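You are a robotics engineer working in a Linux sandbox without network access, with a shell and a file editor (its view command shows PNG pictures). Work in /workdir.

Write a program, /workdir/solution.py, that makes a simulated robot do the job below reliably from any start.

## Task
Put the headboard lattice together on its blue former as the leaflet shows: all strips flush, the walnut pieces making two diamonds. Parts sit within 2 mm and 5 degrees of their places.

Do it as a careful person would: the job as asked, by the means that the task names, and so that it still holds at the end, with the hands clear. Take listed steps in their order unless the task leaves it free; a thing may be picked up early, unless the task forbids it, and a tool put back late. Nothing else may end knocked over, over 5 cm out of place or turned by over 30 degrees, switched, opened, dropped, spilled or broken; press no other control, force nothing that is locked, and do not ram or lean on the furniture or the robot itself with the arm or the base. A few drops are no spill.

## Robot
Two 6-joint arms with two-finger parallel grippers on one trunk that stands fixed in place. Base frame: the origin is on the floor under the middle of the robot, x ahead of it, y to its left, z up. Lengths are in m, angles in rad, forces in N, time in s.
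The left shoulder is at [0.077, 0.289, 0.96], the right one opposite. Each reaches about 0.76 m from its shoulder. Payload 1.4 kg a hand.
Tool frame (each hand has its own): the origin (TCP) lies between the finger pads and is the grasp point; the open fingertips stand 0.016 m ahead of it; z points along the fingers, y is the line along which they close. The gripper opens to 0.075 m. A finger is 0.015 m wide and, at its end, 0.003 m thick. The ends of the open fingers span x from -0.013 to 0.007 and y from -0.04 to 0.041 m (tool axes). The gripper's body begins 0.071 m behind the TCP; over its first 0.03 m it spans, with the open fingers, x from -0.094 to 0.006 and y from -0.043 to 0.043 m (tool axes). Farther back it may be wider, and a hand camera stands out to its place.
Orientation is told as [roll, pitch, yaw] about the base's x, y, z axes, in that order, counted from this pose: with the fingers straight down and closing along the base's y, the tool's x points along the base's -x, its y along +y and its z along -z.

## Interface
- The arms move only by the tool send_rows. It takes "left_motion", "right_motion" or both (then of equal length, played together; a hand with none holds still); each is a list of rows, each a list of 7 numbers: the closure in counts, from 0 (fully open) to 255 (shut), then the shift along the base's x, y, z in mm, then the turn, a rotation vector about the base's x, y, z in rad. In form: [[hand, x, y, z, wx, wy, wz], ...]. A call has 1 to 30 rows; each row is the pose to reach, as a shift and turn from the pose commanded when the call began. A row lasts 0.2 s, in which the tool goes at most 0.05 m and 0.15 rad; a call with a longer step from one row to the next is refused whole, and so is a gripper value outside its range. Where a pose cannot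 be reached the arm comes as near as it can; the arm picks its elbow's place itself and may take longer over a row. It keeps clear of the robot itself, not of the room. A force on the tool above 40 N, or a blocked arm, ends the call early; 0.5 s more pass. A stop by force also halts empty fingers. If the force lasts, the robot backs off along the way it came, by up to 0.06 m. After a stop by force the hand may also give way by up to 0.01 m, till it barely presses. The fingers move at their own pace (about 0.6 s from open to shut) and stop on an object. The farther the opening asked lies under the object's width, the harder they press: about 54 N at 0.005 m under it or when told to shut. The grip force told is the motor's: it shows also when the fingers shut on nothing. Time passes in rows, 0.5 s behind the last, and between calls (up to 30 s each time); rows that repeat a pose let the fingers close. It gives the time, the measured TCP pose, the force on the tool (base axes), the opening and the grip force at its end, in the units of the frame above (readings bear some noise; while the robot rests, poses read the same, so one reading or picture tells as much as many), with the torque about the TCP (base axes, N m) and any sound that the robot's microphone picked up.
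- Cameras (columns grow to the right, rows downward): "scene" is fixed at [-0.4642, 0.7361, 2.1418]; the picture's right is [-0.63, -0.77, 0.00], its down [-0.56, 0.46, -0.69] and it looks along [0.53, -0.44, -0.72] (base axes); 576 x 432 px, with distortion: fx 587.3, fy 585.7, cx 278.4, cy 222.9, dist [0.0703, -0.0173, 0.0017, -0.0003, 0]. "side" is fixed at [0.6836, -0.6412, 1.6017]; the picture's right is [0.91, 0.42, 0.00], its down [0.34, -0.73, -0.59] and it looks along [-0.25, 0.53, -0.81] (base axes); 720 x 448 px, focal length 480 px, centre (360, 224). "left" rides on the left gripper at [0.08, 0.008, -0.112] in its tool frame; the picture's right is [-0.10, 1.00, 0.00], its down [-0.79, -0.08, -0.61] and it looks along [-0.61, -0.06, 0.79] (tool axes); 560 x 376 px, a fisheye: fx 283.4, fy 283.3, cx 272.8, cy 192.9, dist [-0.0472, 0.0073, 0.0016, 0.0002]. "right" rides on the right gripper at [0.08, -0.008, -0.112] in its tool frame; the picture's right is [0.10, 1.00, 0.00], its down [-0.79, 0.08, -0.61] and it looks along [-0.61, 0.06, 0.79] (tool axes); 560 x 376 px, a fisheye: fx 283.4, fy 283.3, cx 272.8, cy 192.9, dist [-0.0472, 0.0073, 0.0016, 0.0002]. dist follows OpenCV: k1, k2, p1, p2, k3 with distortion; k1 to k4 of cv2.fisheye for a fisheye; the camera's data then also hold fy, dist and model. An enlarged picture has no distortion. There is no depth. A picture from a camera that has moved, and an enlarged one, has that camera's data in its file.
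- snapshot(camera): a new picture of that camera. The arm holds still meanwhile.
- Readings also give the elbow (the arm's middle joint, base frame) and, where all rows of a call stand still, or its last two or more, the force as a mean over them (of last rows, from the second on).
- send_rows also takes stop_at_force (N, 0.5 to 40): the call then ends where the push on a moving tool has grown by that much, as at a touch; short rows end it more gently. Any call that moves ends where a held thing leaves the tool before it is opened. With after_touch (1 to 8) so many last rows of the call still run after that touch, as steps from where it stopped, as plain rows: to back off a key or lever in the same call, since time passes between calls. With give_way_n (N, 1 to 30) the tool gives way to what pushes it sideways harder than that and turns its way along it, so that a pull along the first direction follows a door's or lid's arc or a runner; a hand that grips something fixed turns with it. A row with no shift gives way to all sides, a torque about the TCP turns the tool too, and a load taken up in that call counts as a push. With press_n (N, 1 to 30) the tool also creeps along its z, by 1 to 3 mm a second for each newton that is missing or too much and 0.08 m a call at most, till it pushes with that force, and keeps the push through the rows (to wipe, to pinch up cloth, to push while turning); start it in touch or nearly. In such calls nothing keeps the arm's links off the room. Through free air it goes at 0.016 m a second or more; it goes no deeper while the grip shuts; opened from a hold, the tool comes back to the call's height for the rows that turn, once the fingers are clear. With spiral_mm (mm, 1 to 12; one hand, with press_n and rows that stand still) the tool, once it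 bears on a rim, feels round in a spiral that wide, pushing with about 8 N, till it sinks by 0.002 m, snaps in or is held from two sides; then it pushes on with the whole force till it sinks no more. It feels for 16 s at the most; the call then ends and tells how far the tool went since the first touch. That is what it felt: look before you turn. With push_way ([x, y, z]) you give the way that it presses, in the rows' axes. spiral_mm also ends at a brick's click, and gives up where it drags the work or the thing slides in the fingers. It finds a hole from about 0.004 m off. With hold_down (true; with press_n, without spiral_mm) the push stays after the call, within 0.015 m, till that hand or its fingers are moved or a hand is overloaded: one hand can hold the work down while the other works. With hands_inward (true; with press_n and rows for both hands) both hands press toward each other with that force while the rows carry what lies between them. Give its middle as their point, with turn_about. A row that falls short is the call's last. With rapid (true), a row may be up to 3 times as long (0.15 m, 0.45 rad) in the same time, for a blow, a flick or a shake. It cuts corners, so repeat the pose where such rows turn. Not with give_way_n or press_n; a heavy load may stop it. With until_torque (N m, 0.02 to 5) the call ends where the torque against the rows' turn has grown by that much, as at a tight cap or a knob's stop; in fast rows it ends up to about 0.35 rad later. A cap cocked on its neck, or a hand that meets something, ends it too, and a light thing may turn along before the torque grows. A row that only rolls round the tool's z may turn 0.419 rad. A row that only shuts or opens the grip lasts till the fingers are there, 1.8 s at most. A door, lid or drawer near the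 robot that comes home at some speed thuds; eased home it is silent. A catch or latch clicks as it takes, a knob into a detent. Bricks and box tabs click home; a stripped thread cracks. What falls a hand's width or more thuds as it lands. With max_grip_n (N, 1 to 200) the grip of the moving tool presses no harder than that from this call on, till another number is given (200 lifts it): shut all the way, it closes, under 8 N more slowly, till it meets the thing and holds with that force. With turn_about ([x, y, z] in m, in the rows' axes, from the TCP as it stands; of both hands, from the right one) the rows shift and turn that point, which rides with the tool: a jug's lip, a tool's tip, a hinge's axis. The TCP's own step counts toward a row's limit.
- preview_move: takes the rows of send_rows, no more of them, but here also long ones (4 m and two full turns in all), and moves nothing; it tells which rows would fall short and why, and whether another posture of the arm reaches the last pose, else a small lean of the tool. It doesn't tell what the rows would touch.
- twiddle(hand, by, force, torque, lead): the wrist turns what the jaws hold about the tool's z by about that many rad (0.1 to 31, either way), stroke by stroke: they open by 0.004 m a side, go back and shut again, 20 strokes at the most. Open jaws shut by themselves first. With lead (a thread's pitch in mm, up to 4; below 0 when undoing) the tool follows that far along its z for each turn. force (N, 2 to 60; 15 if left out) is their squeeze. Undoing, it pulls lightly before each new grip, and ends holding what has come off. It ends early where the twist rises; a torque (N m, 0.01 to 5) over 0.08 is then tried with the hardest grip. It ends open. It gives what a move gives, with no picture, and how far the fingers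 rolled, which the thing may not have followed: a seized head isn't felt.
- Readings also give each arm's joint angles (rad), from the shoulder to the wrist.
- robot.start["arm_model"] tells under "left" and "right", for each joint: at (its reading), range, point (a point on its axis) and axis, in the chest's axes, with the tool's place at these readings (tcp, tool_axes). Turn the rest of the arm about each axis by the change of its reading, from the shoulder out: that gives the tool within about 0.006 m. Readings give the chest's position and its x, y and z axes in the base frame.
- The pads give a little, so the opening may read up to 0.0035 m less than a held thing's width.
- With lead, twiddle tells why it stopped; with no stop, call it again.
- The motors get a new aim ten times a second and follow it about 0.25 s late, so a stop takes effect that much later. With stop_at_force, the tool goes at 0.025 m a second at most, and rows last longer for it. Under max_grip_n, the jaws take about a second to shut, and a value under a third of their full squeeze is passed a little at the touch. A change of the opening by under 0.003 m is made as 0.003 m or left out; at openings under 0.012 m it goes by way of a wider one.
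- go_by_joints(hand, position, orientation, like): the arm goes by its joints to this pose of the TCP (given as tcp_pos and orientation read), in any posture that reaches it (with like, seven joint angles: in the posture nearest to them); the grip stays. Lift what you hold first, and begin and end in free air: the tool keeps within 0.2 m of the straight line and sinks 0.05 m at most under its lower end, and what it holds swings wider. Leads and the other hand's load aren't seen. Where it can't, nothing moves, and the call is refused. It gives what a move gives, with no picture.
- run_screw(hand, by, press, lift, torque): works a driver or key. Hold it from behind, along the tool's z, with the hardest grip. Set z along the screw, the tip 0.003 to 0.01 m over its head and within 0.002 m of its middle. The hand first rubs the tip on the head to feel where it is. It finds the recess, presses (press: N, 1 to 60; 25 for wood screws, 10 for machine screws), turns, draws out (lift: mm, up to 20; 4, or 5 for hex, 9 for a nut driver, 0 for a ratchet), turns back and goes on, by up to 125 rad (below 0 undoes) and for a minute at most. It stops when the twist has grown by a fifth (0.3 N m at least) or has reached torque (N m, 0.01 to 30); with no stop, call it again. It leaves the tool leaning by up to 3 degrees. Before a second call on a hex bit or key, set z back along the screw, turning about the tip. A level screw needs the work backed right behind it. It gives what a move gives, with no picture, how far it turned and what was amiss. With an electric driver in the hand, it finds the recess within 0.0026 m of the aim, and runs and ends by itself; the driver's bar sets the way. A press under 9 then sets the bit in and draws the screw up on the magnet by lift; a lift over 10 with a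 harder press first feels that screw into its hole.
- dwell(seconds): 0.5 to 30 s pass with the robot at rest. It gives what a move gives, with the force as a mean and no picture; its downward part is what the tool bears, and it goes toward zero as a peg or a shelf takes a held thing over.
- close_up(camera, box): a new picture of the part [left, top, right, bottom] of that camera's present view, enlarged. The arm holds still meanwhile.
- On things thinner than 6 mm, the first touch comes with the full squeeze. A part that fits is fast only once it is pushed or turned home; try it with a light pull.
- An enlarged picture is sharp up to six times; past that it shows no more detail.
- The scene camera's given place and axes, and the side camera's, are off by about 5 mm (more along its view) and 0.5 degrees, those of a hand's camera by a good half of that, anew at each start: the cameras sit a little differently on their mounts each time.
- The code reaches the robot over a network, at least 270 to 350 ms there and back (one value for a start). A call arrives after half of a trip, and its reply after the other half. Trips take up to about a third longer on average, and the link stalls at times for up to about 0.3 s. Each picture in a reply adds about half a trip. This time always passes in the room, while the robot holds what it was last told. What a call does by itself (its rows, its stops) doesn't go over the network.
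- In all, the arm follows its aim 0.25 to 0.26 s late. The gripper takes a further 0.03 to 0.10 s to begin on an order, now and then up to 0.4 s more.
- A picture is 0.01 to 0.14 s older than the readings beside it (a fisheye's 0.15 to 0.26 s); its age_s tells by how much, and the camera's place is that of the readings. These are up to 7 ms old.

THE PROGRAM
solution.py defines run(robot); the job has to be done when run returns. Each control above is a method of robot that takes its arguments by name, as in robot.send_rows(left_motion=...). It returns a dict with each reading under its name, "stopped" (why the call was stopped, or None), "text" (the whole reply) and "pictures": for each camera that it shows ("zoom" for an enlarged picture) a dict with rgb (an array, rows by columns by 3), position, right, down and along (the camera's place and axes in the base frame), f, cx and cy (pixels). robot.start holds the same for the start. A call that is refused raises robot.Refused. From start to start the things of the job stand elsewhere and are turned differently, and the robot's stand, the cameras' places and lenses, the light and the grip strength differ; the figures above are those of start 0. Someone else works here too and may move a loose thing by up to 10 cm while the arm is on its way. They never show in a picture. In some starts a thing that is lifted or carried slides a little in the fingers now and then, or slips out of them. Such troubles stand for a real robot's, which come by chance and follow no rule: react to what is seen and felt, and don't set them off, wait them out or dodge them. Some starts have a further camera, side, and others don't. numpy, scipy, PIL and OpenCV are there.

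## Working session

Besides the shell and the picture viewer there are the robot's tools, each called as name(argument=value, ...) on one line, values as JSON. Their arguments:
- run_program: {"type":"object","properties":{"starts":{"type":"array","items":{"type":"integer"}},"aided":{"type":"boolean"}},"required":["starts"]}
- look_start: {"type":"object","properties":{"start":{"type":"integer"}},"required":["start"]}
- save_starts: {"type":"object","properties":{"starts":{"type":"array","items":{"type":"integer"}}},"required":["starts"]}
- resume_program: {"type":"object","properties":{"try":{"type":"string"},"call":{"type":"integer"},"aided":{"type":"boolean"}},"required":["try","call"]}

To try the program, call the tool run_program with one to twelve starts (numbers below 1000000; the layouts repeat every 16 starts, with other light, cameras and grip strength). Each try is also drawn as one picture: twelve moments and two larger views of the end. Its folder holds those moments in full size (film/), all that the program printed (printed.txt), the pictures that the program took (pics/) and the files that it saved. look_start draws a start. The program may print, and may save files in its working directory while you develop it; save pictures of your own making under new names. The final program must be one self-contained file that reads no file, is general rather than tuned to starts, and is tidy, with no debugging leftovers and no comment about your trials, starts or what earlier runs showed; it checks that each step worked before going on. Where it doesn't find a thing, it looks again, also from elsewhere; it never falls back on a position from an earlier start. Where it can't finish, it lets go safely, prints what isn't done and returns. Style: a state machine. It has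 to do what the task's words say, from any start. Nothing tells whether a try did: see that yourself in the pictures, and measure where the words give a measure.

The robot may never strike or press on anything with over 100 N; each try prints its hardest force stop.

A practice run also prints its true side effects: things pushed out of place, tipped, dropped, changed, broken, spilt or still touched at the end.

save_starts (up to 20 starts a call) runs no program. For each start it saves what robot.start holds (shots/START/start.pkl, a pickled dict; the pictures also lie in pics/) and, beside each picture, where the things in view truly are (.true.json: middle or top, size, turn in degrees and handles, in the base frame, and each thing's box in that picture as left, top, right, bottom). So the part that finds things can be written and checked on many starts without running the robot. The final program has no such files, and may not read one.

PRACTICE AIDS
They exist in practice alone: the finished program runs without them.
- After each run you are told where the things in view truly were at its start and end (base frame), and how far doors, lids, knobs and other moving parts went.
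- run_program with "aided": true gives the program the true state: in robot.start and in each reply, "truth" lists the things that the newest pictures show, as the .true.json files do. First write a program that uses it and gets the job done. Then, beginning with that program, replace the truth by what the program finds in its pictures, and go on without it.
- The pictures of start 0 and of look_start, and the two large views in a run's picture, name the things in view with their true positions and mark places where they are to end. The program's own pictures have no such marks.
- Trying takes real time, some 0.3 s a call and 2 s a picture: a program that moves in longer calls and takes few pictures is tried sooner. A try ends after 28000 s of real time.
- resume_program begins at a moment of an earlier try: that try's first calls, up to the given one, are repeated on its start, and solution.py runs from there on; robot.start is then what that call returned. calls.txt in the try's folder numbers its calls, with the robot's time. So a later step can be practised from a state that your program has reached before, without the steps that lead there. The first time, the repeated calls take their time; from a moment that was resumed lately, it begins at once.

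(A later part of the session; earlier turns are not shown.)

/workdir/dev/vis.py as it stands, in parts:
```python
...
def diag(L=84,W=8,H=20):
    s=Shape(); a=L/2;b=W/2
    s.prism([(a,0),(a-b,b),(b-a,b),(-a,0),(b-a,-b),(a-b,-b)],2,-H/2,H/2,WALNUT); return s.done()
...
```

```bash
mkdir -p /workdir/src; cd /workdir/src; cat > a_geom.py <<'E'
import itertools

import cv2
import numpy as np
from scipy.spatial import ConvexHull
from scipy.spatial.transform import Rotation

MM = 1e-3
DEG = np.pi / 180
X, Y, Z = np.eye(3)


class Trouble(Exception):
    """A step did not work out."""


# ---------------------------------------------------------------- geometry

def rot(vector):
    return cv2.Rodrigues(np.asarray(vector, float))[0]


def rotvec(matrix):
    return Rotation.from_matrix(matrix).as_rotvec()


def frame(turn=np.eye(3), place=(0, 0, 0)):
    pose = np.eye(4)
    pose[:3, :3], pose[:3, 3] = turn, place
    return pose


def shift(vector):
    return frame(place=vector)


def turn_about(vector, point=(0, 0, 0)):
    turn = rot(vector)
    return frame(turn, point - turn @ point)


def inv(pose):
    return frame(pose[:3, :3].T, -pose[:3, :3].T @ pose[:3, 3])


def apply(pose, points):
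    return np.asarray(points) @ pose[:3, :3].T + pose[:3, 3]


def unit(vectors):
    return vectors / (np.linalg.norm(vectors, axis=-1, keepdims=True) + 1e-12)


def nearest_turn(matrix):
    left, _, right = np.linalg.svd(matrix)
    return left @ right


def gap(pose, goal):
    """The shift and the turn (six numbers) that lead from one pose to another."""
    return np.r_[goal[:3, 3] - pose[:3, 3], rotvec(goal[:3, :3] @ pose[:3, :3].T)]


def moved(pose, step):
    """The pose after such a shift and turn."""
    return frame(rot(step[3:]) @ pose[:3, :3], pose[:3, 3] + step[:3])


def level(place, yaw=0.0):
    return frame(rot(Z * yaw), place)


def yaw_of(pose):
    return np.arctan2(pose[1, 0], pose[0, 0])


def hand_pose(place, yaw=0.0, lean=0.0, roll=0.0):
    """Fingers down at a place, then rolled, leant forward and turned to a heading."""
    return frame(rot(Z * yaw) @ rot(-Y * lean) @ rot(X * roll) @ np.diag([-1.0, 1, -1]), place)

E
cat > b_shapes.py <<'E'

# ---------------------------------------------------------------- shapes (sizes in mm)

OTHER, BLUE, COMB, PALE, WALNUT, GREEN, HAND = range(7)
PITCH = 70
HEIGHT = 20


class Shape:
    """Convex solids for casting rays at, and points along the edges for fitting."""

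    def __init__(self):
        self.faces, self.stuff, self.corners = [], [], np.zeros((0, 3))
        self.points, self.ways = np.zeros((0, 3)), np.zeros((0, 3))

    def solid(self, corners, stuff):
        corners = np.array(corners, float) * MM
        faces = np.unique(ConvexHull(corners).equations.round(7), axis=0)
        self.faces.append(np.resize(faces, (8, 4)))
        self.stuff.append(stuff)
        self.corners = np.vstack([self.corners, corners])

    def box(self, xs, ys, zs, stuff):
        self.solid(list(itertools.product(xs, ys, zs)), stuff)

    def outline(self, polygon, axis, low, high):
        """Adds the edges of a polygon drawn out along an axis; returns its corners."""
        a, b = (np.insert(np.array(polygon, float), axis, end, 1) for end in (low, high))
        for i in range(len(a)):
            for start, end in ((a[i - 1], a[i]), (b[i - 1], b[i]), (a[i], b[i])):
                length = np.linalg.norm(end - start)
                count = max(1, round((length - 2) / (2 if length < 30 else 3.2)))
                along = 1 + (length - 2) * (np.arange(count) + 0.5) / count
                way = (end - start) / length
                self.points = np.vstack([self.points, (start + along[:, None] * way) * MM])
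                self.ways = np.vstack([self.ways, np.tile(way, (count, 1))])
        return np.vstack([a, b])


def teeth(length, notches, width):
    """From where to where the wood stands between evenly spaced notches."""
    middles = (np.arange(notches) - (notches - 1) / 2) * PITCH
    ends = np.r_[-length / 2, np.c_[middles - width / 2, middles + width / 2].ravel(), length / 2]
    return ends.reshape(-1, 2)


def toothed(spans, root, tip, back):
    """The polygon of a comb-like profile."""
    zigzag = [p for a, b in spans for p in ((a, root), (a, tip), (b, tip), (b, root))]
    return [(spans[-1][1], back), (spans[0][0], back)] + zigzag[1:-1]


def strip_shape(length, notches, side):
    shape, spans, top = Shape(), teeth(length, notches, 10.5), side * HEIGHT / 2
    shape.box((-length / 2, length / 2), (-5, 5), (-top, 0), PALE)
    for span in spans:
        shape.box(span, (-5, 5), (0, top), PALE)
    shape.outline(toothed(spans, 0, top, -top), 1, -5, 5)
    return shape


def diagonal_shape(length=84, width=8):
    shape, a, b = Shape(), length / 2, width / 2
    polygon = [(a, 0), (a - b, b), (b - a, b), (-a, 0), (b - a, -b), (a - b, -b)]
    shape.solid(shape.outline(polygon, 2, -HEIGHT / 2, HEIGHT / 2), WALNUT)
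    return shape


def former_shape():
    """The origin is the middle of the plate's top; the combs lie at both ends of y."""
    shape, spans = Shape(), teeth(187.6, 3, 10.8)
    shape.solid(shape.outline([(-95, -180), (95, -180), (95, 180), (-95, 180)], 2, -24, 0), BLUE)
    for end in (1, -1):
        tip, root, back = end * 150.2, end * 165.5, end * 180
        shape.box((spans[0][0], spans[-1][1]), (root, back), (0, 9), COMB)
        for span in spans:
            shape.box(span, (tip, root), (0, 9), COMB)
        shape.outline(toothed(spans, root, tip, back), 2, 0, 9)
    return shape


def hand_shape(opening):
    """A little more than the gripper hides; the origin lies between the fingertips."""
    shape, half = Shape(), opening / MM / 2
    sections = [(1.5, -6.5, 4), (-20, -22.5, 8), (-75, -75, 32)]
    for side, part in itertools.product((1, -1), (sections[:2], sections[1:])):
        shape.solid([(x, side * (half + y), z) for z, back, thick in part
                     for x in (7.5, back) for y in (-1.5, thick)], HAND)
    shape.box((-95, 9), (-60, 60), (-130, -74), HAND)
    return shape


class Kind:
    def __init__(self, name, shape, length, width):
        self.name, self.shape, self.stuff = name, shape, shape.stuff[0]
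        self.length, self.width = length * MM, width * MM


LONG = Kind("long strip", strip_shape(330, 5, 1), 330, 10)
SHORT = Kind("short strip", strip_shape(190, 3, -1), 190, 10)
DIAGONAL = Kind("walnut piece", diagonal_shape(), 84, 8)
FORMER = former_shape()


def cast(bodies, rays):
    """Distance, material and surface normal where rays from the origin first meet a body."""
    far = 9.0
    distance, stuff, normal = np.full(len(rays), far), np.zeros(len(rays), int), np.zeros_like(rays)
    for shape, pose in bodies:
        near = np.flatnonzero(pierce_box(shape.corners.min(0), shape.corners.max(0), pose, rays))
        if not len(near):
            continue
        faces = np.array(shape.faces)
        normals = faces[..., :3] @ pose[:3, :3].T
        slope = np.tensordot(rays[near], normals, (1, 2)) + 1e-12
        depth = (normals @ pose[:3, 3] - faces[..., 3]) / slope
        enter, leave = np.where(slope < 0, depth, -far), np.where(slope > 0, depth, far).min(2)
        face, enter = enter.argmax(2), enter.max(2)
        enter = np.where((enter > 0) & (enter < leave), enter, far)
        solid = enter.argmin(1)
        rows = np.flatnonzero(enter.min(1) < distance[near])
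        solid, hit = solid[rows], near[rows]
        distance[hit], stuff[hit] = enter[rows, solid], np.array(shape.stuff)[solid]
        normal[hit] = normals[solid, face[rows, solid]]
    return distance, stuff, normal


def pierce_box(low, high, pose, rays):
    origin, ways = inv(pose)[:3, 3], rays @ pose[:3, :3] + 1e-12
    a, b = (low - origin) / ways, (high - origin) / ways
    return np.minimum(a, b).max(1) <= np.maximum(a, b).min(1)

E
cat > c_vision.py <<'E'

# ---------------------------------------------------------------- vision

# log(red / green) and log(blue / green) of each material
CHROMA = {BLUE: (-0.27, 0.22), COMB: (0.27, -0.25), PALE: (0.06, -0.2),
          WALNUT: (0.26, -0.14), GREEN: (-0.14, -0.1), HAND: (0.0, 0.01)}
COARSE, MEDIUM, FINE = (30, 20, 12, 8, 5, 3, 2), (12, 8, 5, 3, 2), (5, 3, 2)


class Lens:
    """A hand camera's fisheye."""

    def __init__(self, data):
        self.focal = np.array([data["f"], data.get("fy", data["f"])])
        self.centre = np.array([data["cx"], data["cy"]])
        self.dist = np.array(data["dist"][:4], float)

    def project(self, points):
        radius = np.hypot(points[..., 0], points[..., 1]) + 1e-12
        angle = np.arctan2(radius, points[..., 2])
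        bent = angle * np.polyval(np.r_[self.dist[::-1], 1], angle ** 2)
        return points[..., :2] * (bent / radius)[..., None] * self.focal + self.centre


class Picture:
    """A hand camera's picture, with the camera's pose and what the gripper hides."""

    def __init__(self, rgb, lens, pose, hand, cast_of_light):
        self.rgb, self.lens, self.pose, self.hand = rgb, lens, pose, hand
        self.colour = cv2.GaussianBlur(rgb.astype(np.float32), (0, 0), 0.7)
        red, green, blue = np.moveaxis(np.log(self.colour + 8), 2, 0)
        tone = np.dstack([red - green - cast_of_light[0], blue - green - cast_of_light[1], green])
        self.tone = tone.astype(np.float32)
        lit = cv2.blur(self.colour.max(2), (3, 3)) > 3
        self.lit = cv2.erode(lit.astype(np.uint8), np.ones((7, 7)), borderValue=0)

    def local(self, bodies):
        """Bodies in the camera's frame."""
        return [(shape, inv(self.pose) @ pose) for shape, pose in bodies]

    @staticmethod
    def read(image, pixels):
        flat = pixels.reshape(-1, pixels.shape[-2], 2).astype(np.float32)
        values = cv2.remap(image, flat, None, cv2.INTER_LINEAR, borderMode=cv2.BORDER_REPLICATE)
        return values.reshape(pixels.shape[:-1] + image.shape[2:])

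    def in_view(self, points):
        return (points[..., 2] > 0.02) & (self.read(self.lit, self.lens.project(points)) > 0)

    def plan_view(self, points):
        """The chance of each material at a grid of points, and where the picture shows them."""
        points = apply(inv(self.pose), points)
        hidden = cast(self.local([self.hand]), unit(points.reshape(-1, 3)))[1] == HAND
        shown = self.in_view(points) & ~hidden.reshape(points.shape[:-1])
        return materials(self.read(self.tone, self.lens.project(points))), shown


def materials(tone):
    """The chance of each material for pixels of these tones."""
    score = np.full(tone.shape[:-1] + (7,), -4.5, np.float32)
    for stuff, (red, blue) in CHROMA.items():
        score[..., stuff] = -((tone[..., 0] - red) ** 2 + (tone[..., 1] - blue) ** 2) / (2 * 0.07 ** 2)
    score[..., COMB] -= 5 * np.maximum(4.2 - tone[..., 2], 0)
    score[..., WALNUT] -= 8 * np.maximum(tone[..., 2] - 4.6, 0)
    chance = np.exp(score - score.max(-1, keepdims=True))
    return chance / chance.sum(-1, keepdims=True)


class Edges:
    """The points of a model's edges that should show in a picture."""

    def __init__(self, picture, bodies, others, every):
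        points = np.vstack([apply(pose, shape.points[::every]) for shape, pose in bodies])
        ways = np.vstack([shape.ways[::every] @ pose[:3, :3].T for shape, pose in bodies])
        keep = picture.in_view(points)
        points, ways = points[keep], ways[keep]
        distance = np.linalg.norm(points, axis=1)
        across = np.cross(unit(points), ways)
        pixel = distance / picture.lens.focal[0]
        aside = unit(across) * pixel[:, None]
        before, after = (cast(bodies + others, unit(points + side * aside)) for side in (-1, 1))
        nearest = np.minimum(before[0], after[0])
        keep = ((nearest > distance - 0.8 * MM - 3 * pixel) & (nearest < distance + 10 * MM)
                & (np.linalg.norm(across, axis=1) > 0.3) & (before[1] != HAND) & (after[1] != HAND)
                & ((before[1] != after[1]) | ((before[2] * after[2]).sum(1) < 0.9)))
        self.points, self.before, self.after = points[keep], before[1][keep], after[1][keep]
        self.pixels = picture.lens.project(self.points)
        flow = np.stack([picture.lens.project(self.points + 1e-5 * axis) - self.pixels
                         for axis in np.eye(3)], -1) / 1e-5
        self.along = unit(np.einsum("nij,nj->ni", flow, ways[keep]))
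        normal = self.along[:, ::-1] * (-1, 1)
        rate = np.einsum("ni,nij->nj", normal, flow)
        side = np.sign((rate * across[keep]).sum(1))[:, None]
        self.normal, self.rate = normal * side, rate * side

    def search(self, picture, radius):
        """How far off (px) the picture has each edge, and how sure that is."""
        close = radius < 6
        step = 0.5 if close else 1.0
        band = round(np.clip(radius / 3, 2, 5) / step)
        reach = int(radius / step) + band
        offsets = np.arange(-reach, reach + 1) * step
        lines = self.pixels[:, None] + offsets[:, None] * self.normal[:, None]
        lines = lines + np.multiply.outer((-1.2, 0, 1.2), self.along[:, None])
        chance = materials(picture.read(picture.tone, lines).mean(0))
        colour = picture.read(picture.colour, lines).mean(0)
        rows, inner = np.arange(len(colour)), np.arange(band, len(offsets) - band)
        first, second = chance[rows, :, self.before], chance[rows, :, self.after]
        first, second = (np.where(self.before[:, None] == OTHER, 1 - second, first),
                         np.where(self.after[:, None] == OTHER, 1 - first, second))
        total = np.cumsum(np.pad(first - second, ((0, 0), (1, 0))), 1)
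        change = (total[:, inner] - total[:, inner - band]
                  - total[:, inner + band + 1] + total[:, inner + 1]) / (2 * band)
        slope = np.linalg.norm(np.gradient(colour, step, axis=1), axis=2)
        peak = (slope[:, inner] >= slope[:, inner - 1]) & (slope[:, inner] > slope[:, inner + 1])
        contrast = np.minimum(slope[:, inner] / (colour[:, inner].mean(2) + 15) / 0.08, 1)
        crease = (self.before == self.after)[:, None]
        score = np.where(crease, 0.4 * close, 0.1 * close + np.clip(change, 0, 1))
        score = score * contrast * peak * np.exp(-0.5 * (offsets[inner] / radius) ** 2)
        best, score = inner[score.argmax(1)], score.max(1)
        a, b, c = (slope[rows, best + k] for k in (-1, 0, 1))
        found = offsets[best] + step * np.clip((a - c) / (2 * (a - 2 * b + c) - 1e-9), -1, 1)
        return found, np.where(score > 0.06, np.minimum(2 * score, 1), 0)


class Fit:
    """Moves a rigid group of (shape, pose in the group) until its edges lie on the picture's.

    doubt tells how far off the guess may be: shift and turn along the group's own axes.
    """

    def __init__(self, picture, group, guess, doubt, others=(), radii=MEDIUM):
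        others = picture.local([picture.hand, *others])
        start = pose = inv(picture.pose) @ guess
        axes = np.kron(np.eye(2), start[:3, :3])
        prior = axes @ np.diag(np.asarray(doubt, float) ** -2) @ axes.T
        self.pose, self.quality, self.count = guess, 0.0, 0
        for radius in radii:
            edges = Edges(picture, [(shape, pose @ at) for shape, at in group], others, 2 if radius > 6 else 1)
            if len(edges.points) < 8:
                return
            found, sure = edges.search(picture, radius)
            rates = np.c_[edges.rate, np.cross(edges.points - pose[:3, 3], edges.rate)]
            step = np.zeros(6)
            for scale in np.geomspace(radius, max(0.4, radius / 6), 6):
                weight = sure / (1 + ((rates @ step - found) / scale) ** 2) ** 2 / (2 * scale) ** 2
                self.information = rates.T @ (rates * weight[:, None])
                step = np.linalg.solve(self.information + prior,
                                       rates.T @ (weight * found) - prior @ gap(start, pose))
            pose = moved(pose, step)
        outline = edges.before != edges.after
        good = sure * (np.abs(rates @ step - found) < 1) * outline
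        self.seen, self.pose = pose, picture.pose @ pose
        self.count, self.quality = good.sum(), good.sum() / max(outline.sum(), 8)
        self.edges, self.good = edges, good  # DEV


def grid_around(middle, half, cell):
    steps = np.arange(-half, half + cell / 2, cell)
    return np.stack(np.meshgrid(steps, steps, [0.0]), -1)[:, :, 0] + middle


def best_matches(evidence, grid, template, yaws, size, count):
    """The level poses at which template(along, across) agrees best with a plan view."""
    cell = grid[0, 1, 0] - grid[0, 0, 0]
    steps = np.arange(-round(size / cell), round(size / cell) + 1) * cell
    xs, ys = np.meshgrid(steps, steps)
    best, heading = np.full(evidence.shape, -np.inf, np.float32), np.zeros(evidence.shape)
    for yaw in yaws:
        kernel = template(np.abs(xs * np.cos(yaw) + ys * np.sin(yaw)), np.abs(ys * np.cos(yaw) - xs * np.sin(yaw)))
        score = cv2.filter2D(evidence.astype(np.float32), -1, kernel.astype(np.float32), borderType=cv2.BORDER_CONSTANT)
        heading[score > best] = yaw
        best = np.maximum(best, score)
    matches = []
    for _ in range(count):
        at = np.unravel_index(best.argmax(), best.shape)
        matches.append((float(best[at]), level(grid[at], heading[at])))
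        local = np.abs(apply(inv(matches[-1][1]), grid))
        best[(local[..., 0] < 0.7 * size) & (local[..., 1] < 12 * MM)] = -np.inf
    return matches


def spot_former(picture, height):
    """A rough pose of the former, or None."""
    grid = grid_around(np.array([0.5, 0.0, height]), 0.5, 5 * MM)
    chance, shown = picture.plan_view(grid)

    def template(x, y):
        inside = (x < 0.095) & (y < 0.15)
        return inside / inside.sum()

    evidence = (1.5 * chance[..., BLUE] - 0.5) * shown
    score, pose = best_matches(evidence, grid, template, np.arange(-90, 90, 4) * DEG, 0.18, 1)[0]
    return pose if score > 0.3 else None


def spot_parts(picture, kind, middle, half, count):
    """Rough poses of bars of this kind's size and colour within a square."""
    grid = grid_around(middle, half, 2.5 * MM)
    chance, shown = picture.plan_view(grid)

    def template(along, across):
        bar = (along < kind.length / 2) & (across < 4 * MM)
        flanks = (along < kind.length / 2) & (across > 15 * MM) & (across < 22 * MM)
        beyond = (along > kind.length / 2 + 8 * MM) & (along < kind.length / 2 + 25 * MM) & (across < 4 * MM)
        return bar / bar.sum() - 0.7 * flanks / flanks.sum() - 0.5 * beyond / beyond.sum()

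    yaws = np.arange(-np.pi / 2, np.pi / 2, 8 * MM / kind.length)
    matches = best_matches(chance[..., kind.stuff] * shown, grid, template, yaws, kind.length / 2 + 25 * MM, count)
    return [pose for score, pose in matches if score > 0.2]


def spot_fingertip(picture, near):
    """The pixel of a dark fingertip that points up the picture before the blue plate, or None."""
    steps = np.arange(-22, 22, 0.25)
    pixels = np.stack(np.meshgrid(steps, steps), -1) + near
    blue = picture.read(picture.colour, pixels)[..., 2]
    dark, light = np.percentile(blue, (2, 60))
    _, labels = cv2.connectedComponents((blue < dark + 0.4 * (light - dark)).astype(np.uint8))
    rows, columns = np.nonzero(labels == np.bincount(labels[-1][labels[-1] > 0], minlength=2)[1:].argmax() + 1)
    if light < 1.8 * dark or len(rows) < 400 or rows.min() < 8:
        return None
    top = rows < rows.min() + 12
    return pixels[rows[top], columns[top]].mean(0) if np.ptp(columns[top]) < 40 else None

E
```

```text
(no output)
```

```bash
cd /workdir/src; cat > d_arm.py <<'E'

# ---------------------------------------------------------------- arms

JOINTS = [0, 1, 3, 4, 5, 6]
TIP = shift((0.5 * MM, 0, 16 * MM))       # from the TCP to the point between the fingertips
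WIDE = 75 * MM
STRAIGHT_ELBOW = 0.24
# What is learnt about an arm: joint offsets, sag under load, base shift, camera tilt.
DOUBT = np.r_[np.full(6, 0.06), np.full(4, 0.1), np.full(3, 0.015), np.full(3, 0.007)]


class Arm:
    """One arm. All poses are true poses of the point between the fingertips."""

    def __init__(self, robot, readings, side):
        self.robot, self.readings, self.side = robot, readings, side
        self.sign = 1 if side == "left" else -1
        model, chest = readings["arm_model"][side], np.array(readings["chest position"])
        self.home, self.limits = np.array(model["at"])[JOINTS], np.array(model["range"])[JOINTS]
        self.pivots, self.axes = np.array(model["point"])[JOINTS] + chest, unit(np.array(model["axis"])[JOINTS])
        self.home_pose = frame(nearest_turn(np.array(model["tool_axes"]).T), model["tcp"] + chest) @ TIP
        self.base = self.pivots[0]
        self.take_readings()
        self.lens = Lens(readings["pictures"][side])
        self.told_mount = inv(self.told) @ self.told_camera(readings["pictures"][side])
        self.errors, self.mount_shift, self.cast_of_light = np.zeros(len(DOUBT)), np.zeros(3), np.zeros(2)
        self.opening = WIDE

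    # ---- kinematics

    def take_readings(self):
        turn = Rotation.from_euler("xyz", self.reading("orientation")).as_matrix()
        self.told = frame(turn, self.reading("tcp_pos")) @ hand_pose((0, 0, 0)) @ TIP
        self.joints = np.array(self.reading("joint angles"))[JOINTS]

    def reading(self, name):
        return self.readings[f"{self.side}_{name}"]

    @staticmethod
    def told_camera(data):
        return frame(nearest_turn(np.array([data["right"], data["down"], data["along"]]).T), data["position"])

    def chain(self, joints):
        pose, pivots, axes = np.eye(4), [], []
        for pivot, axis, angle in zip(self.pivots, self.axes, joints - self.home):
            pivots.append(apply(pose, pivot))
            axes.append(pose[:3, :3] @ axis)
            pose = pose @ turn_about(axis * angle, pivot)
        return pose @ self.home_pose, np.array(pivots), np.array(axes)

    def model(self, joints, errors):
        """The pose as read and the true pose at these joint readings, and the Jacobian."""
        told, pivots, axes = self.chain(joints)
        load = (np.cross(apply(told, (-0.04, 0, -0.11)) - pivots, -Z) * axes).sum(1)
        true = self.chain(joints + errors[:6] + np.r_[0, errors[6:10] * load[1:5], 0])[0]
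        return told, shift(errors[10:13]) @ true, np.c_[np.cross(axes, told[:3, 3] - pivots), axes].T

    def correction(self, joints, errors):
        told, true, _ = self.model(joints, errors)
        return true @ inv(told)

    def mount(self, errors):
        return frame(rot(errors[13:16]), self.mount_shift) @ self.told_mount

    @property
    def pose(self):
        return self.correction(self.joints, self.errors) @ self.told

    def solve(self, goal, seed=None):
        """The joint angles that reach a pose, or None."""
        if seed is None:
            way = goal[:3, 3] - self.base
            bearing, heading = np.arctan2(way[1], way[0]), np.arctan2(-goal[0, 1], goal[1, 1])
            seed = np.array([bearing, 0.9, 1.2, 0.9, np.pi / 2, (bearing - heading + np.pi) % (2 * np.pi) - np.pi])
        low, high = self.limits.T + [[0.04], [-0.04]]
        low[2] = STRAIGHT_ELBOW + 0.2
        joints, weights = np.clip(seed, low, high), np.array([1, 1, 1, 0.2, 0.2, 0.2])
        for _ in range(14):
            _, pose, jacobian = self.model(joints, self.errors)
            miss, jacobian = gap(pose, goal) * weights, jacobian * weights[:, None]
            if np.linalg.norm(miss) < 0.1 * MM:
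                return joints
            step = np.linalg.solve(jacobian.T @ jacobian + 1e-5 * np.eye(6), jacobian.T @ miss)
            joints = np.clip(joints + step / max(1, np.abs(step).max() / 0.5), low, high)
        return None

    def strain(self, goal):
        """0 for an easy posture, about 1 close to the arm's limits, infinite beyond them."""
        joints = self.solve(goal)
        if joints is None:
            return np.inf
        room = np.minimum(joints - self.limits[:, 0], self.limits[:, 1] - joints).min()
        return max(0, 1 - (joints[2] - STRAIGHT_ELBOW - 0.2) / 0.7) ** 2 + max(0, 1 - room / 0.3) ** 2

    # ---- motion

    def follow(self, goals, **options):
        """Plays one row for each pose, as steps from where the hand stands; tells why it stopped."""
        joints, origin, poses = self.joints, self.told @ inv(TIP), []
        for goal in goals:
            reached = self.solve(goal, joints)
            joints = joints if reached is None else reached
            last = poses[-1] if poses else origin
            step = gap(last, inv(self.correction(joints, self.errors)) @ goal @ inv(TIP))
            count = int(max(np.linalg.norm(step[:3]) / 0.045, np.linalg.norm(step[3:]) / 0.14)) + 1
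            poses += [moved(last, step * (i + 1) / count) for i in range(count)]
        while poses:
            count = 30 if options else 20
            batch, poses = poses[:count], poses[count:]
            stopped = self.send([gap(origin, pose) for pose in batch], **options)
            if stopped:
                return stopped
            origin = batch[-1]
        return None

    def send(self, steps, **options):
        closure = float(np.clip(255 * (1 - self.opening / WIDE), 0, 255))
        rows = [[closure, *map(float, step[:3] / MM), *map(float, step[3:])] for step in steps]
        reply = self.robot.send_rows(**{f"{self.side}_motion": rows}, **options)
        self.readings.update(reply)
        self.take_readings()
        return reply["stopped"]

    def free_move(self, goals):
        stopped = self.follow(goals + goals[-1:])
        if stopped:
            raise Trouble(f"the {self.side} arm was stopped: {stopped}")

    def glide(self, goal, pace=15 * MM):
        """Goes straight to a pose, by about pace in a row."""
        start = self.pose
        step = gap(start, goal)
        count = int(max(np.linalg.norm(step[:3]), 0.2 * np.linalg.norm(step[3:])) / pace) + 1
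        self.free_move([moved(start, step * (i + 1) / count) for i in range(count)])

    def settle(self, goal, within=1.0 * MM, pace=6 * MM, tries=4):
        """Goes straight to a pose and makes up for what the soft joints leave."""
        for _ in range(tries):
            miss = gap(self.pose, goal)
            if max(np.linalg.norm(miss[:3]), 0.1 * np.linalg.norm(miss[3:])) < within:
                break
            self.glide(goal, pace)

    def travel(self, goal, floor):
        """Goes to a pose by way of the joints, crossing over no lower than floor."""
        start, path = self.pose, []
        lifted = [shift(Z * max(0, floor - pose[2, 3])) @ pose for pose in (start, goal)]
        first, last = self.solve(lifted[0], self.joints), self.solve(lifted[1])
        if last is None:
            raise Trouble(f"a pose is out of the {self.side} arm's reach")
        first = self.joints if first is None else first
        count = int(max(np.abs(last - first).max() / 0.09, np.linalg.norm(gap(*lifted)[:3]) / 0.03)) + 2
        for share in 0.5 - 0.5 * np.cos(np.linspace(0, np.pi, count + 1)[1:]):
            pose = self.model(first + share * (last - first), self.errors)[1]
            pose[2, 3] = max(pose[2, 3], lifted[0][2, 3] + share * (lifted[1][2, 3] - lifted[0][2, 3]))
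            path.append(pose)
        rise, fall = lifted[0][2, 3] - start[2, 3], lifted[1][2, 3] - goal[2, 3]
        self.free_move([shift(Z * up) @ start for up in np.linspace(0, rise, int(np.ceil(rise / 0.02)) + 1)[1:]]
                       + path + [shift(Z * up) @ goal for up in np.linspace(fall, 0, int(np.ceil(fall / 0.02)) + 1)[1:]])

    def grip(self, opening):
        self.opening = opening
        self.send([np.zeros(6)] * 2)
        return self.reading("gripper_width")

    # ---- sight

    def look(self):
        data = self.robot.snapshot(camera=self.side)["pictures"][self.side]
        self.told = self.told_camera(data) @ inv(self.told_mount)
        pose = self.pose
        hand = hand_shape(self.reading("gripper_width")), pose
        return Picture(data["rgb"], self.lens, pose @ self.mount(self.errors), hand, self.cast_of_light)

    def sighting_pose(self, target, distance, yaw, lean, roll=0.0):
        """The hand's pose from which the camera sees a point this far beyond the fingertips."""
        pose = hand_pose(target, yaw, lean, roll)
        return pose @ shift(unit(self.told_mount[:3, 3]) * distance)

    def bearing(self, point):
        return np.arctan2(point[1] - self.base[1], point[0] - self.base[0])

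E
cat > e_cal.py <<'E'

# ---------------------------------------------------------------- calibration

APEX = (5.5 * MM, 1.0 * MM, -1.5 * MM)    # what shows as a finger's tip, from its inner end


def fingertip_points(opening):
    return np.array([(APEX[0], side * (opening / 2 + APEX[1]), APEX[2]) for side in (1, -1)])


class Calibration:
    """Learns each arm's errors and the former's pose from sightings of the former."""

    def __init__(self, arms, former):
        self.arms, self.former, self.height = arms, former, former[2, 3]
        self.sightings, self.tips = [], {arm: [] for arm in arms}

    def add(self, arm, picture, fit):
        wrist = apply(inv(picture.pose) @ arm.pose, (0, 0, -0.12))
        lever = np.eye(6)
        lever[:3, 3:] = np.cross(fit.seen[:3, 3] - wrist, np.eye(3))
        play = lever * np.repeat((0.6 * MM, 0.15 * DEG), 3)
        spread = 4 * np.linalg.inv(fit.information + np.eye(6)) + play @ play.T
        self.sightings.append((arm, arm.joints, arm.told, fit.seen, np.linalg.inv(np.linalg.cholesky(spread))))
        self.learn_light(arm, picture, fit.seen)
        self.learn_mount(arm, picture)
        self.solve()

    @staticmethod
    def learn_light(arm, picture, seen):
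        points = apply(seen, grid_around(np.zeros(3), 0.08, 0.01))
        tones = picture.read(picture.tone, arm.lens.project(points))[picture.in_view(points)]
        plate = tones[(tones[:, 1] - tones[:, 0] > 0.3) & (picture.read(picture.colour, arm.lens.project(points))[picture.in_view(points)].max(1) < 250)]
        if len(plate) > 30:
            arm.cast_of_light = arm.cast_of_light + 0.7 * (np.median(plate[:, :2], 0) - CHROMA[BLUE])

    def learn_mount(self, arm, picture):
        """Shifts the camera on its mount until the fingertips show where they are."""
        points = fingertip_points(arm.reading("gripper_width"))
        for point, near in zip(points, arm.lens.project(apply(inv(arm.mount(arm.errors)), points))):
            pixel = spot_fingertip(picture, near)
            if pixel is not None:
                self.tips[arm].append((point, pixel))
        if self.tips[arm]:
            points, pixels = (np.array(column) for column in zip(*self.tips[arm]))

            def misses(offset):
                mount = frame(rot(arm.errors[13:16]), offset * MM) @ arm.told_mount
                return np.r_[(arm.lens.project(apply(inv(mount), points)) - pixels).ravel(), offset / 20]

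            arm.mount_shift = least_squares(misses, arm.mount_shift / MM, loss="soft_l1").x * MM

    def solve(self):
        def unpack(state):
            errors = dict(zip(self.arms, state[:-4].reshape(len(self.arms), -1) * DOUBT))
            return errors, level(state[-4:-1], state[-1])

        def misses(state):
            errors, former = unpack(state)
            terms = [state[:-4], [(state[-2] - self.height) / 0.01]]
            for arm, joints, told, seen, weight in self.sightings:
                camera = arm.correction(joints, errors[arm]) @ told @ arm.mount(errors[arm])
                terms.append(weight @ gap(inv(camera) @ former, seen))
            return np.concatenate(terms)

        state = np.r_[np.ravel([arm.errors / DOUBT for arm in self.arms]), self.former[:3, 3], yaw_of(self.former)]
        errors, self.former = unpack(least_squares(misses, state, method="lm", max_nfev=250).x)
        for arm in self.arms:
            arm.errors = errors[arm]
        self.last = misses(least_squares(misses, state, method="lm", max_nfev=250).x)  # DEV

E
sed -i 's/^from scipy.spatial import ConvexHull/from scipy.optimize import least_squares\nfrom scipy.spatial import ConvexHull/' a_geom.py
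cat > f_job.py <<'E'

# ---------------------------------------------------------------- the job

PLATE_HEIGHT = 0.763                      # a first guess; the pictures settle it
FORMER_DOUBT = (0.03, 0.03, 0.03, 0.1, 0.1, 0.1)


class Job:
    def __init__(self, robot):
        readings = dict(robot.start)
        self.left, self.right = self.arms = [Arm(robot, readings, side) for side in ("left", "right")]
        self.former = level((0.5, 0, PLATE_HEIGHT))

    @property
    def clear_height(self):
        return self.former[2, 3] + 0.075

    def park(self, arm):
        goal = hand_pose(arm.base * (1, 1, 0) + (0.2, arm.sign * 0.17, PLATE_HEIGHT + 0.19), arm.sign * 30 * DEG)
        if np.linalg.norm(gap(arm.pose, goal)[:3]) > 0.04:
            arm.travel(goal, self.clear_height)

    def use(self, arm):
        self.park(self.left if arm is self.right else self.right)
        return arm

    def find_former(self, arm):
        for x, y, yaw in ((0.38, 0.1, -10), (0.36, -0.08, -20), (0.36, 0.25, 0), (0.25, 0.1, -10)):
            place = (x, arm.sign * y, PLATE_HEIGHT + 0.22)
            arm.travel(hand_pose(place, arm.sign * yaw * DEG, 12 * DEG), self.clear_height)
            picture = arm.look()
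            guess = spot_former(picture, PLATE_HEIGHT)
            if guess is not None:
                fit = Fit(picture, [(FORMER, np.eye(4))], guess, FORMER_DOUBT, radii=(45,) + COARSE)
                if fit.quality > 0.5 and fit.count > 60:
                    return picture, fit
        raise Trouble("the former is not to be seen")

    def calibrate(self):
        calibration = None
        for arm in (self.right, self.left):
            picture, fit = self.find_former(self.use(arm))
            calibration = calibration or Calibration(self.arms, level((*fit.pose[:2, 3], PLATE_HEIGHT), yaw_of(fit.pose)))
            calibration.add(arm, picture, fit)
            for turn, lean, roll, distance in ((45, 0, 0, 0.2), (50, 20, -20, 0.15), (0, 0, 15, 0.22), (0, 25, 0, 0.15),
                                               (-55, 0, 0, 0.2), (-30, 15, 20, 0.17)):
                target = calibration.former[:3, 3]
                poses = (arm.sighting_pose(target + unit(arm.base - target) * (1, 1, 0) * back, distance,
                                           arm.bearing(target) + arm.sign * turn * DEG,
                                           (lean + more) * DEG, arm.sign * roll * DEG)
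                         for back, more in ((0, 0), (0.03, 5), (0.06, 10), (0.1, 10), (0.14, 15)))
                pose = next((pose for pose in poses if arm.strain(pose) < 0.7), None)
                if pose is not None:
                    arm.travel(pose, self.clear_height)
                    picture = arm.look()
                    fit = Fit(picture, [(FORMER, np.eye(4))], calibration.former, FORMER_DOUBT, radii=COARSE)
                    if fit.quality > 0.5 and fit.count > 60:
                        calibration.add(arm, picture, fit)
        self.former = calibration.former
        self.calibration = calibration  # DEV
E
cat > /workdir/build.sh <<'E'
#!/bin/bash
cd /workdir; cat src/[a-z]_*.py > dev/core.py
E
chmod +x /workdir/build.sh; /workdir/build.sh
cat > /workdir/dev/tap.py <<'E'
"""dev only: logs calls, fits and prints"""
import sys,pickle,time,copy,os,traceback
os.environ['OMP_NUM_THREADS']='1'
import numpy as np, cv2, core
cv2.setNumThreads(1)
np.set_printoptions(precision=2,suppress=True,linewidth=200)
OUT=None
def say(*a):
    global OUT
    if OUT is None: OUT=open('out.txt','w',buffering=1)
    print(*a,file=OUT)
class Tap:
    def __init__(s,robot):
        s.r=robot; s.start=robot.start; s.Refused=robot.Refused; s.n=0; s.f=open('calls.pkl','wb'); s.dump('start',{},robot.start); s.truth=robot.start.get('truth'); s.clock=robot.start.get('clock')
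    def dump(s,name,kw,r):
        r=dict(r)
        if name!='start' and r.get('pictures'): r['pictures']={c:{k:v for k,v in p.items() if k!='rgb'} for c,p in r['pictures'].items()}
        pickle.dump((name,kw,r),s.f); s.f.flush()
    def __getattr__(s,name):
        fn=getattr(s.r,name)
        def call(**kw):
            r=fn(**kw); s.n+=1; N[0]=s.n; s.dump(name,kw,r); s.clock=r.get('clock',s.clock)
            if r.get('truth'): s.truth=r['truth']
            if r.get('stopped'): say('#%d'%s.n,'STOP',r['stopped'])
            return r
        return call
N=[0]
FITS=[]
_init=core.Fit.__init__
def init(self,picture,group,guess,doubt,others=(),radii=core.MEDIUM):
    t=time.process_time(); _init(self,picture,group,guess,doubt,others,radii)
    d=core.gap(guess,self.pose); R=guess[:3,:3]
    name={id(core.FORMER):'former',id(core.LONG.shape):'long',id(core.SHORT.shape):'short',id(core.DIAGONAL.shape):'diag'}.get(id(group[0][0]),'?')
    if VERBOSE[0]: say('#%d'%N[0],'fit',name,'q %.2f n %d'%(self.quality,self.count),'at',self.pose[:3,3]*1000,'d',R.T@d[:3]*1000,np.degrees(R.T@d[3:]),'%.2fs'%(time.process_time()-t))
    if self.count:
        with open('fits.pkl','ab') as f: pickle.dump(dict(n=N[0],name=name,q=self.quality,uv=self.edges.pixels.astype(np.float32),good=self.good.astype(np.float32),seen=self.seen,pose=self.pose,cam=picture.pose,hand=picture.hand[1]),f)
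core.Fit.__init__=init
VERBOSE=[True]
def guard(fn):
    def run(robot):
        try: fn(Tap(robot))
        except BaseException: say(traceback.format_exc()); raise
    return run
def save(job,name):
    st=dict(job.__dict__); st.pop('calibration',None)
    class P(pickle.Pickler):
        def persistent_id(self,o):
            if isinstance(o,Tap): return 'robot'
            for k in ('LONG','SHORT','DIAGONAL','FORMER'):
                if o is getattr(core,k): return k
                if k!='FORMER' and o is getattr(core,k).shape: return k+'.shape'
    for a in job.arms: a.readings.pop('pictures',None)
    with open('state_%s.pkl'%name,'wb') as f: P(f).dump(st)
    say('== saved',name,'at call',N[0])
def load(robot,path):
    class U(pickle.Unpickler):
        def persistent_load(self,k): return robot if k=='robot' else getattr(core,k[:-6]).shape if k.endswith('.shape') else getattr(core,k)
    job=core.Job.__new__(core.Job); job.__dict__.update(U(open(path,'rb')).load())
    return job
E
cat > /workdir/solution.py <<'E'
import sys; sys.path.insert(0,'/workdir/dev')
from tap import *
from core import *
@guard
def run(robot):
    job=Job(robot); job.calibrate(); c=job.calibration
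    say('former',job.former[:3,3]*1000,np.degrees(yaw_of(job.former)),'clock',robot.clock,'cpu',time.process_time())
    for a in job.arms: say(a.side,'joint',np.degrees(a.errors[:6]),'sag',a.errors[6:10],'base',a.errors[10:13]*1000,'tilt',np.degrees(a.errors[13:]),'mount',a.mount_shift*1000,'cast',a.cast_of_light,'tips',len(c.tips[a]),'\n',np.array([p for _,p in c.tips[a]]).ravel().round(1))
    say(c.last[33:].reshape(-1,6).round(1))
    save(job,'cal')
    f=job.former[:3,3]
    for arm,t in ((job.left,f+(-0.07,0.3,0)),(job.left,f+(-0.17,0.0,0)),(job.right,f+(-0.17,0.0,0)),(job.right,f+(-0.13,-0.3,0)),(job.right,f+(0.03,-0.3,0))):
        job.use(arm); t=t-(0,0,0.014)
        arm.travel(arm.sighting_pose(t+(0.04,0,0),0.17,0,5*DEG),job.clear_height); p=arm.look()
        for kind,n in ((LONG,3),(SHORT,5),(DIAGONAL,8)):
            t0=time.process_time(); g=spot_parts(p,kind,t,0.25,n); say(kind.name,len(g),'%.2fs'%(time.process_time()-t0))
            for q in g: Fit(p,[(kind.shape,np.eye(4))],q,(.01,.01,.003,.03,.03,.15),[(FORMER,job.former)])
E
```

```text
(no output)
```

run_program(starts=[2,4])

```text
start 2: the program ran to its end; ended at 102 s after 41 calls; force stops 0; side effects: none; picture: runs/008_start2/film.png
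truly, at the start (base frame, m): long lattice strip middle [0.242, -0.059, 0.749], turned 84.0 degrees; long lattice strip middle [0.291, -0.1, 0.749], turned -90.0 degrees; long lattice strip middle [0.332, -0.1, 0.749], turned -90.0 degrees; short lattice strip middle [0.4, 0.116, 0.749], turned -90.0 degrees; short lattice strip middle [0.4, 0.156, 0.749], turned -90.0 degrees; short lattice strip middle [0.4, 0.196, 0.749], turned -90.0 degrees; short lattice strip middle [0.4, 0.236, 0.749], turned -90.0 degrees; short lattice strip middle [0.4, 0.276, 0.749], turned -90.0 degrees; walnut diagonal middle [0.328, -0.326, 0.749], turned -34.0 degrees; walnut diagonal middle [0.241, -0.398, 0.749], turned -141.0 degrees; walnut diagonal middle [0.34, -0.396, 0.749], turned 0.0 degrees; walnut diagonal middle [0.264, -0.481, 0.734], turned 176.0 degrees; walnut diagonal middle [0.547, -0.458, 0.749], turned 127.0 degrees; walnut diagonal middle [0.472, -0.452, 0.749], turned -44.0 degrees; walnut diagonal middle [0.528, -0.318, 0.749], turned 176.0 degrees; walnut diagonal middle [0.233, -0.31, 0.749], turned 161.0 degrees
truly, at the end (base frame, m): long lattice strip middle [0.242, -0.059, 0.749], turned 84.0 degrees; long lattice strip middle [0.291, -0.1, 0.749], turned -90.0 degrees; long lattice strip middle [0.332, -0.1, 0.749], turned -90.0 degrees; short lattice strip middle [0.4, 0.116, 0.749], turned -90.0 degrees; short lattice strip middle [0.4, 0.156, 0.749], turned -90.0 degrees; short lattice strip middle [0.4, 0.196, 0.749], turned -90.0 degrees; short lattice strip middle [0.4, 0.236, 0.749], turned -90.0 degrees; short lattice strip middle [0.4, 0.276, 0.749], turned -90.0 degrees; walnut diagonal middle [0.328, -0.326, 0.749], turned -34.0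 degrees; walnut diagonal middle [0.241, -0.398, 0.749], turned -141.0 degrees; walnut diagonal middle [0.34, -0.396, 0.749], turned 0.0 degrees; walnut diagonal middle [0.264, -0.481, 0.734], turned 176.0 degrees; walnut diagonal middle [0.547, -0.458, 0.749], turned 127.0 degrees; walnut diagonal middle [0.472, -0.452, 0.749], turned -44.0 degrees; walnut diagonal middle [0.528, -0.318, 0.749], turned 176.0 degrees; walnut diagonal middle [0.233, -0.31, 0.749], turned 161.0 degrees

start 4: the program crashed; ended at 67 s after 30 calls; force stops 0; side effects: none; picture: runs/008_start4/film.png
truly, at the start (base frame, m): long lattice strip middle [0.4, -0.1, 0.749], turned -90.0 degrees; long lattice strip middle [0.441, -0.1, 0.749], turned -90.0 degrees; long lattice strip middle [0.482, -0.1, 0.749], turned -90.0 degrees; short lattice strip middle [0.508, 0.11, 0.749], turned 84.0 degrees; short lattice strip middle [0.55, 0.156, 0.749], turned -90.0 degrees; short lattice strip middle [0.55, 0.196, 0.749], turned -90.0 degrees; short lattice strip middle [0.55, 0.236, 0.749], turned -90.0 degrees; short lattice strip middle [0.55, 0.276, 0.749], turned -90.0 degrees; walnut diagonal middle [0.482, -0.359, 0.749], turned 125.0 degrees; walnut diagonal middle [0.698, -0.448, 0.749], turned 93.0 degrees; walnut diagonal middle [0.409, -0.427, 0.749], turned -16.0 degrees; walnut diagonal middle [0.383, -0.317, 0.749], turned -146.0 degrees; walnut diagonal middle [0.535, -0.359, 0.749], turned 87.0 degrees; walnut diagonal middle [0.61, -0.356, 0.749], turned 0.0 degrees; walnut diagonal middle [0.525, -0.458, 0.749], turned -177.0 degrees; walnut diagonal middle [0.695, -0.341, 0.749], turned 110.0 degrees
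truly, at the end (base frame, m): long lattice strip middle [0.4, -0.1, 0.749], turned -90.0 degrees; long lattice strip middle [0.441, -0.1, 0.749], turned -90.0 degrees; long lattice strip middle [0.482, -0.1, 0.749], turned -90.0 degrees; short lattice strip middle [0.508, 0.11, 0.749], turned 84.0 degrees; short lattice strip middle [0.55, 0.156, 0.749], turned -90.0 degrees; short lattice strip middle [0.55, 0.196, 0.749], turned -90.0 degrees; short lattice strip middle [0.55, 0.236, 0.749], turned -90.0 degrees; short lattice strip middle [0.55, 0.276, 0.749], turned -90.0 degrees; walnut diagonal middle [0.482, -0.359, 0.749], turned 125.0 degrees; walnut diagonal middle [0.698, -0.448, 0.749], turned 93.0 degrees; walnut diagonal middle [0.409, -0.427, 0.749], turned -16.0 degrees; walnut diagonal middle [0.383, -0.317, 0.749], turned -146.0 degrees; walnut diagonal middle [0.535, -0.359, 0.749], turned 87.0 degrees; walnut diagonal middle [0.61, -0.356, 0.749], turned 0.0 degrees; walnut diagonal middle [0.525, -0.458, 0.749], turned -177.0 degrees; walnut diagonal middle [0.695, -0.341, 0.749], turned 110.0 degrees
Traceback (most recent call last):
  File "/workdir/dev/tap.py", line 41, in run
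    try: fn(Tap(robot))
         ~~^^^^^^^^^^^^
  File "solution.py", line 14, in run
    arm.travel(arm.sighting_pose(t+(0.04,0,0),0.17,0,5*DEG),job.clear_height); p=arm.look()
    ~~~~~~~~~~^^^^^^^^^^^^^^^^^^^^^^^^^^^^^^^^^^^^^^^^^^^^^^^^^^^^^^^^^^^^^^^
  File "/workdir/dev/core.py", line 588, in travel
    raise Trouble(f"a pose is out of the {self.side} arm's reach")
core.Trouble: a pose is out of the left arm's reach
```

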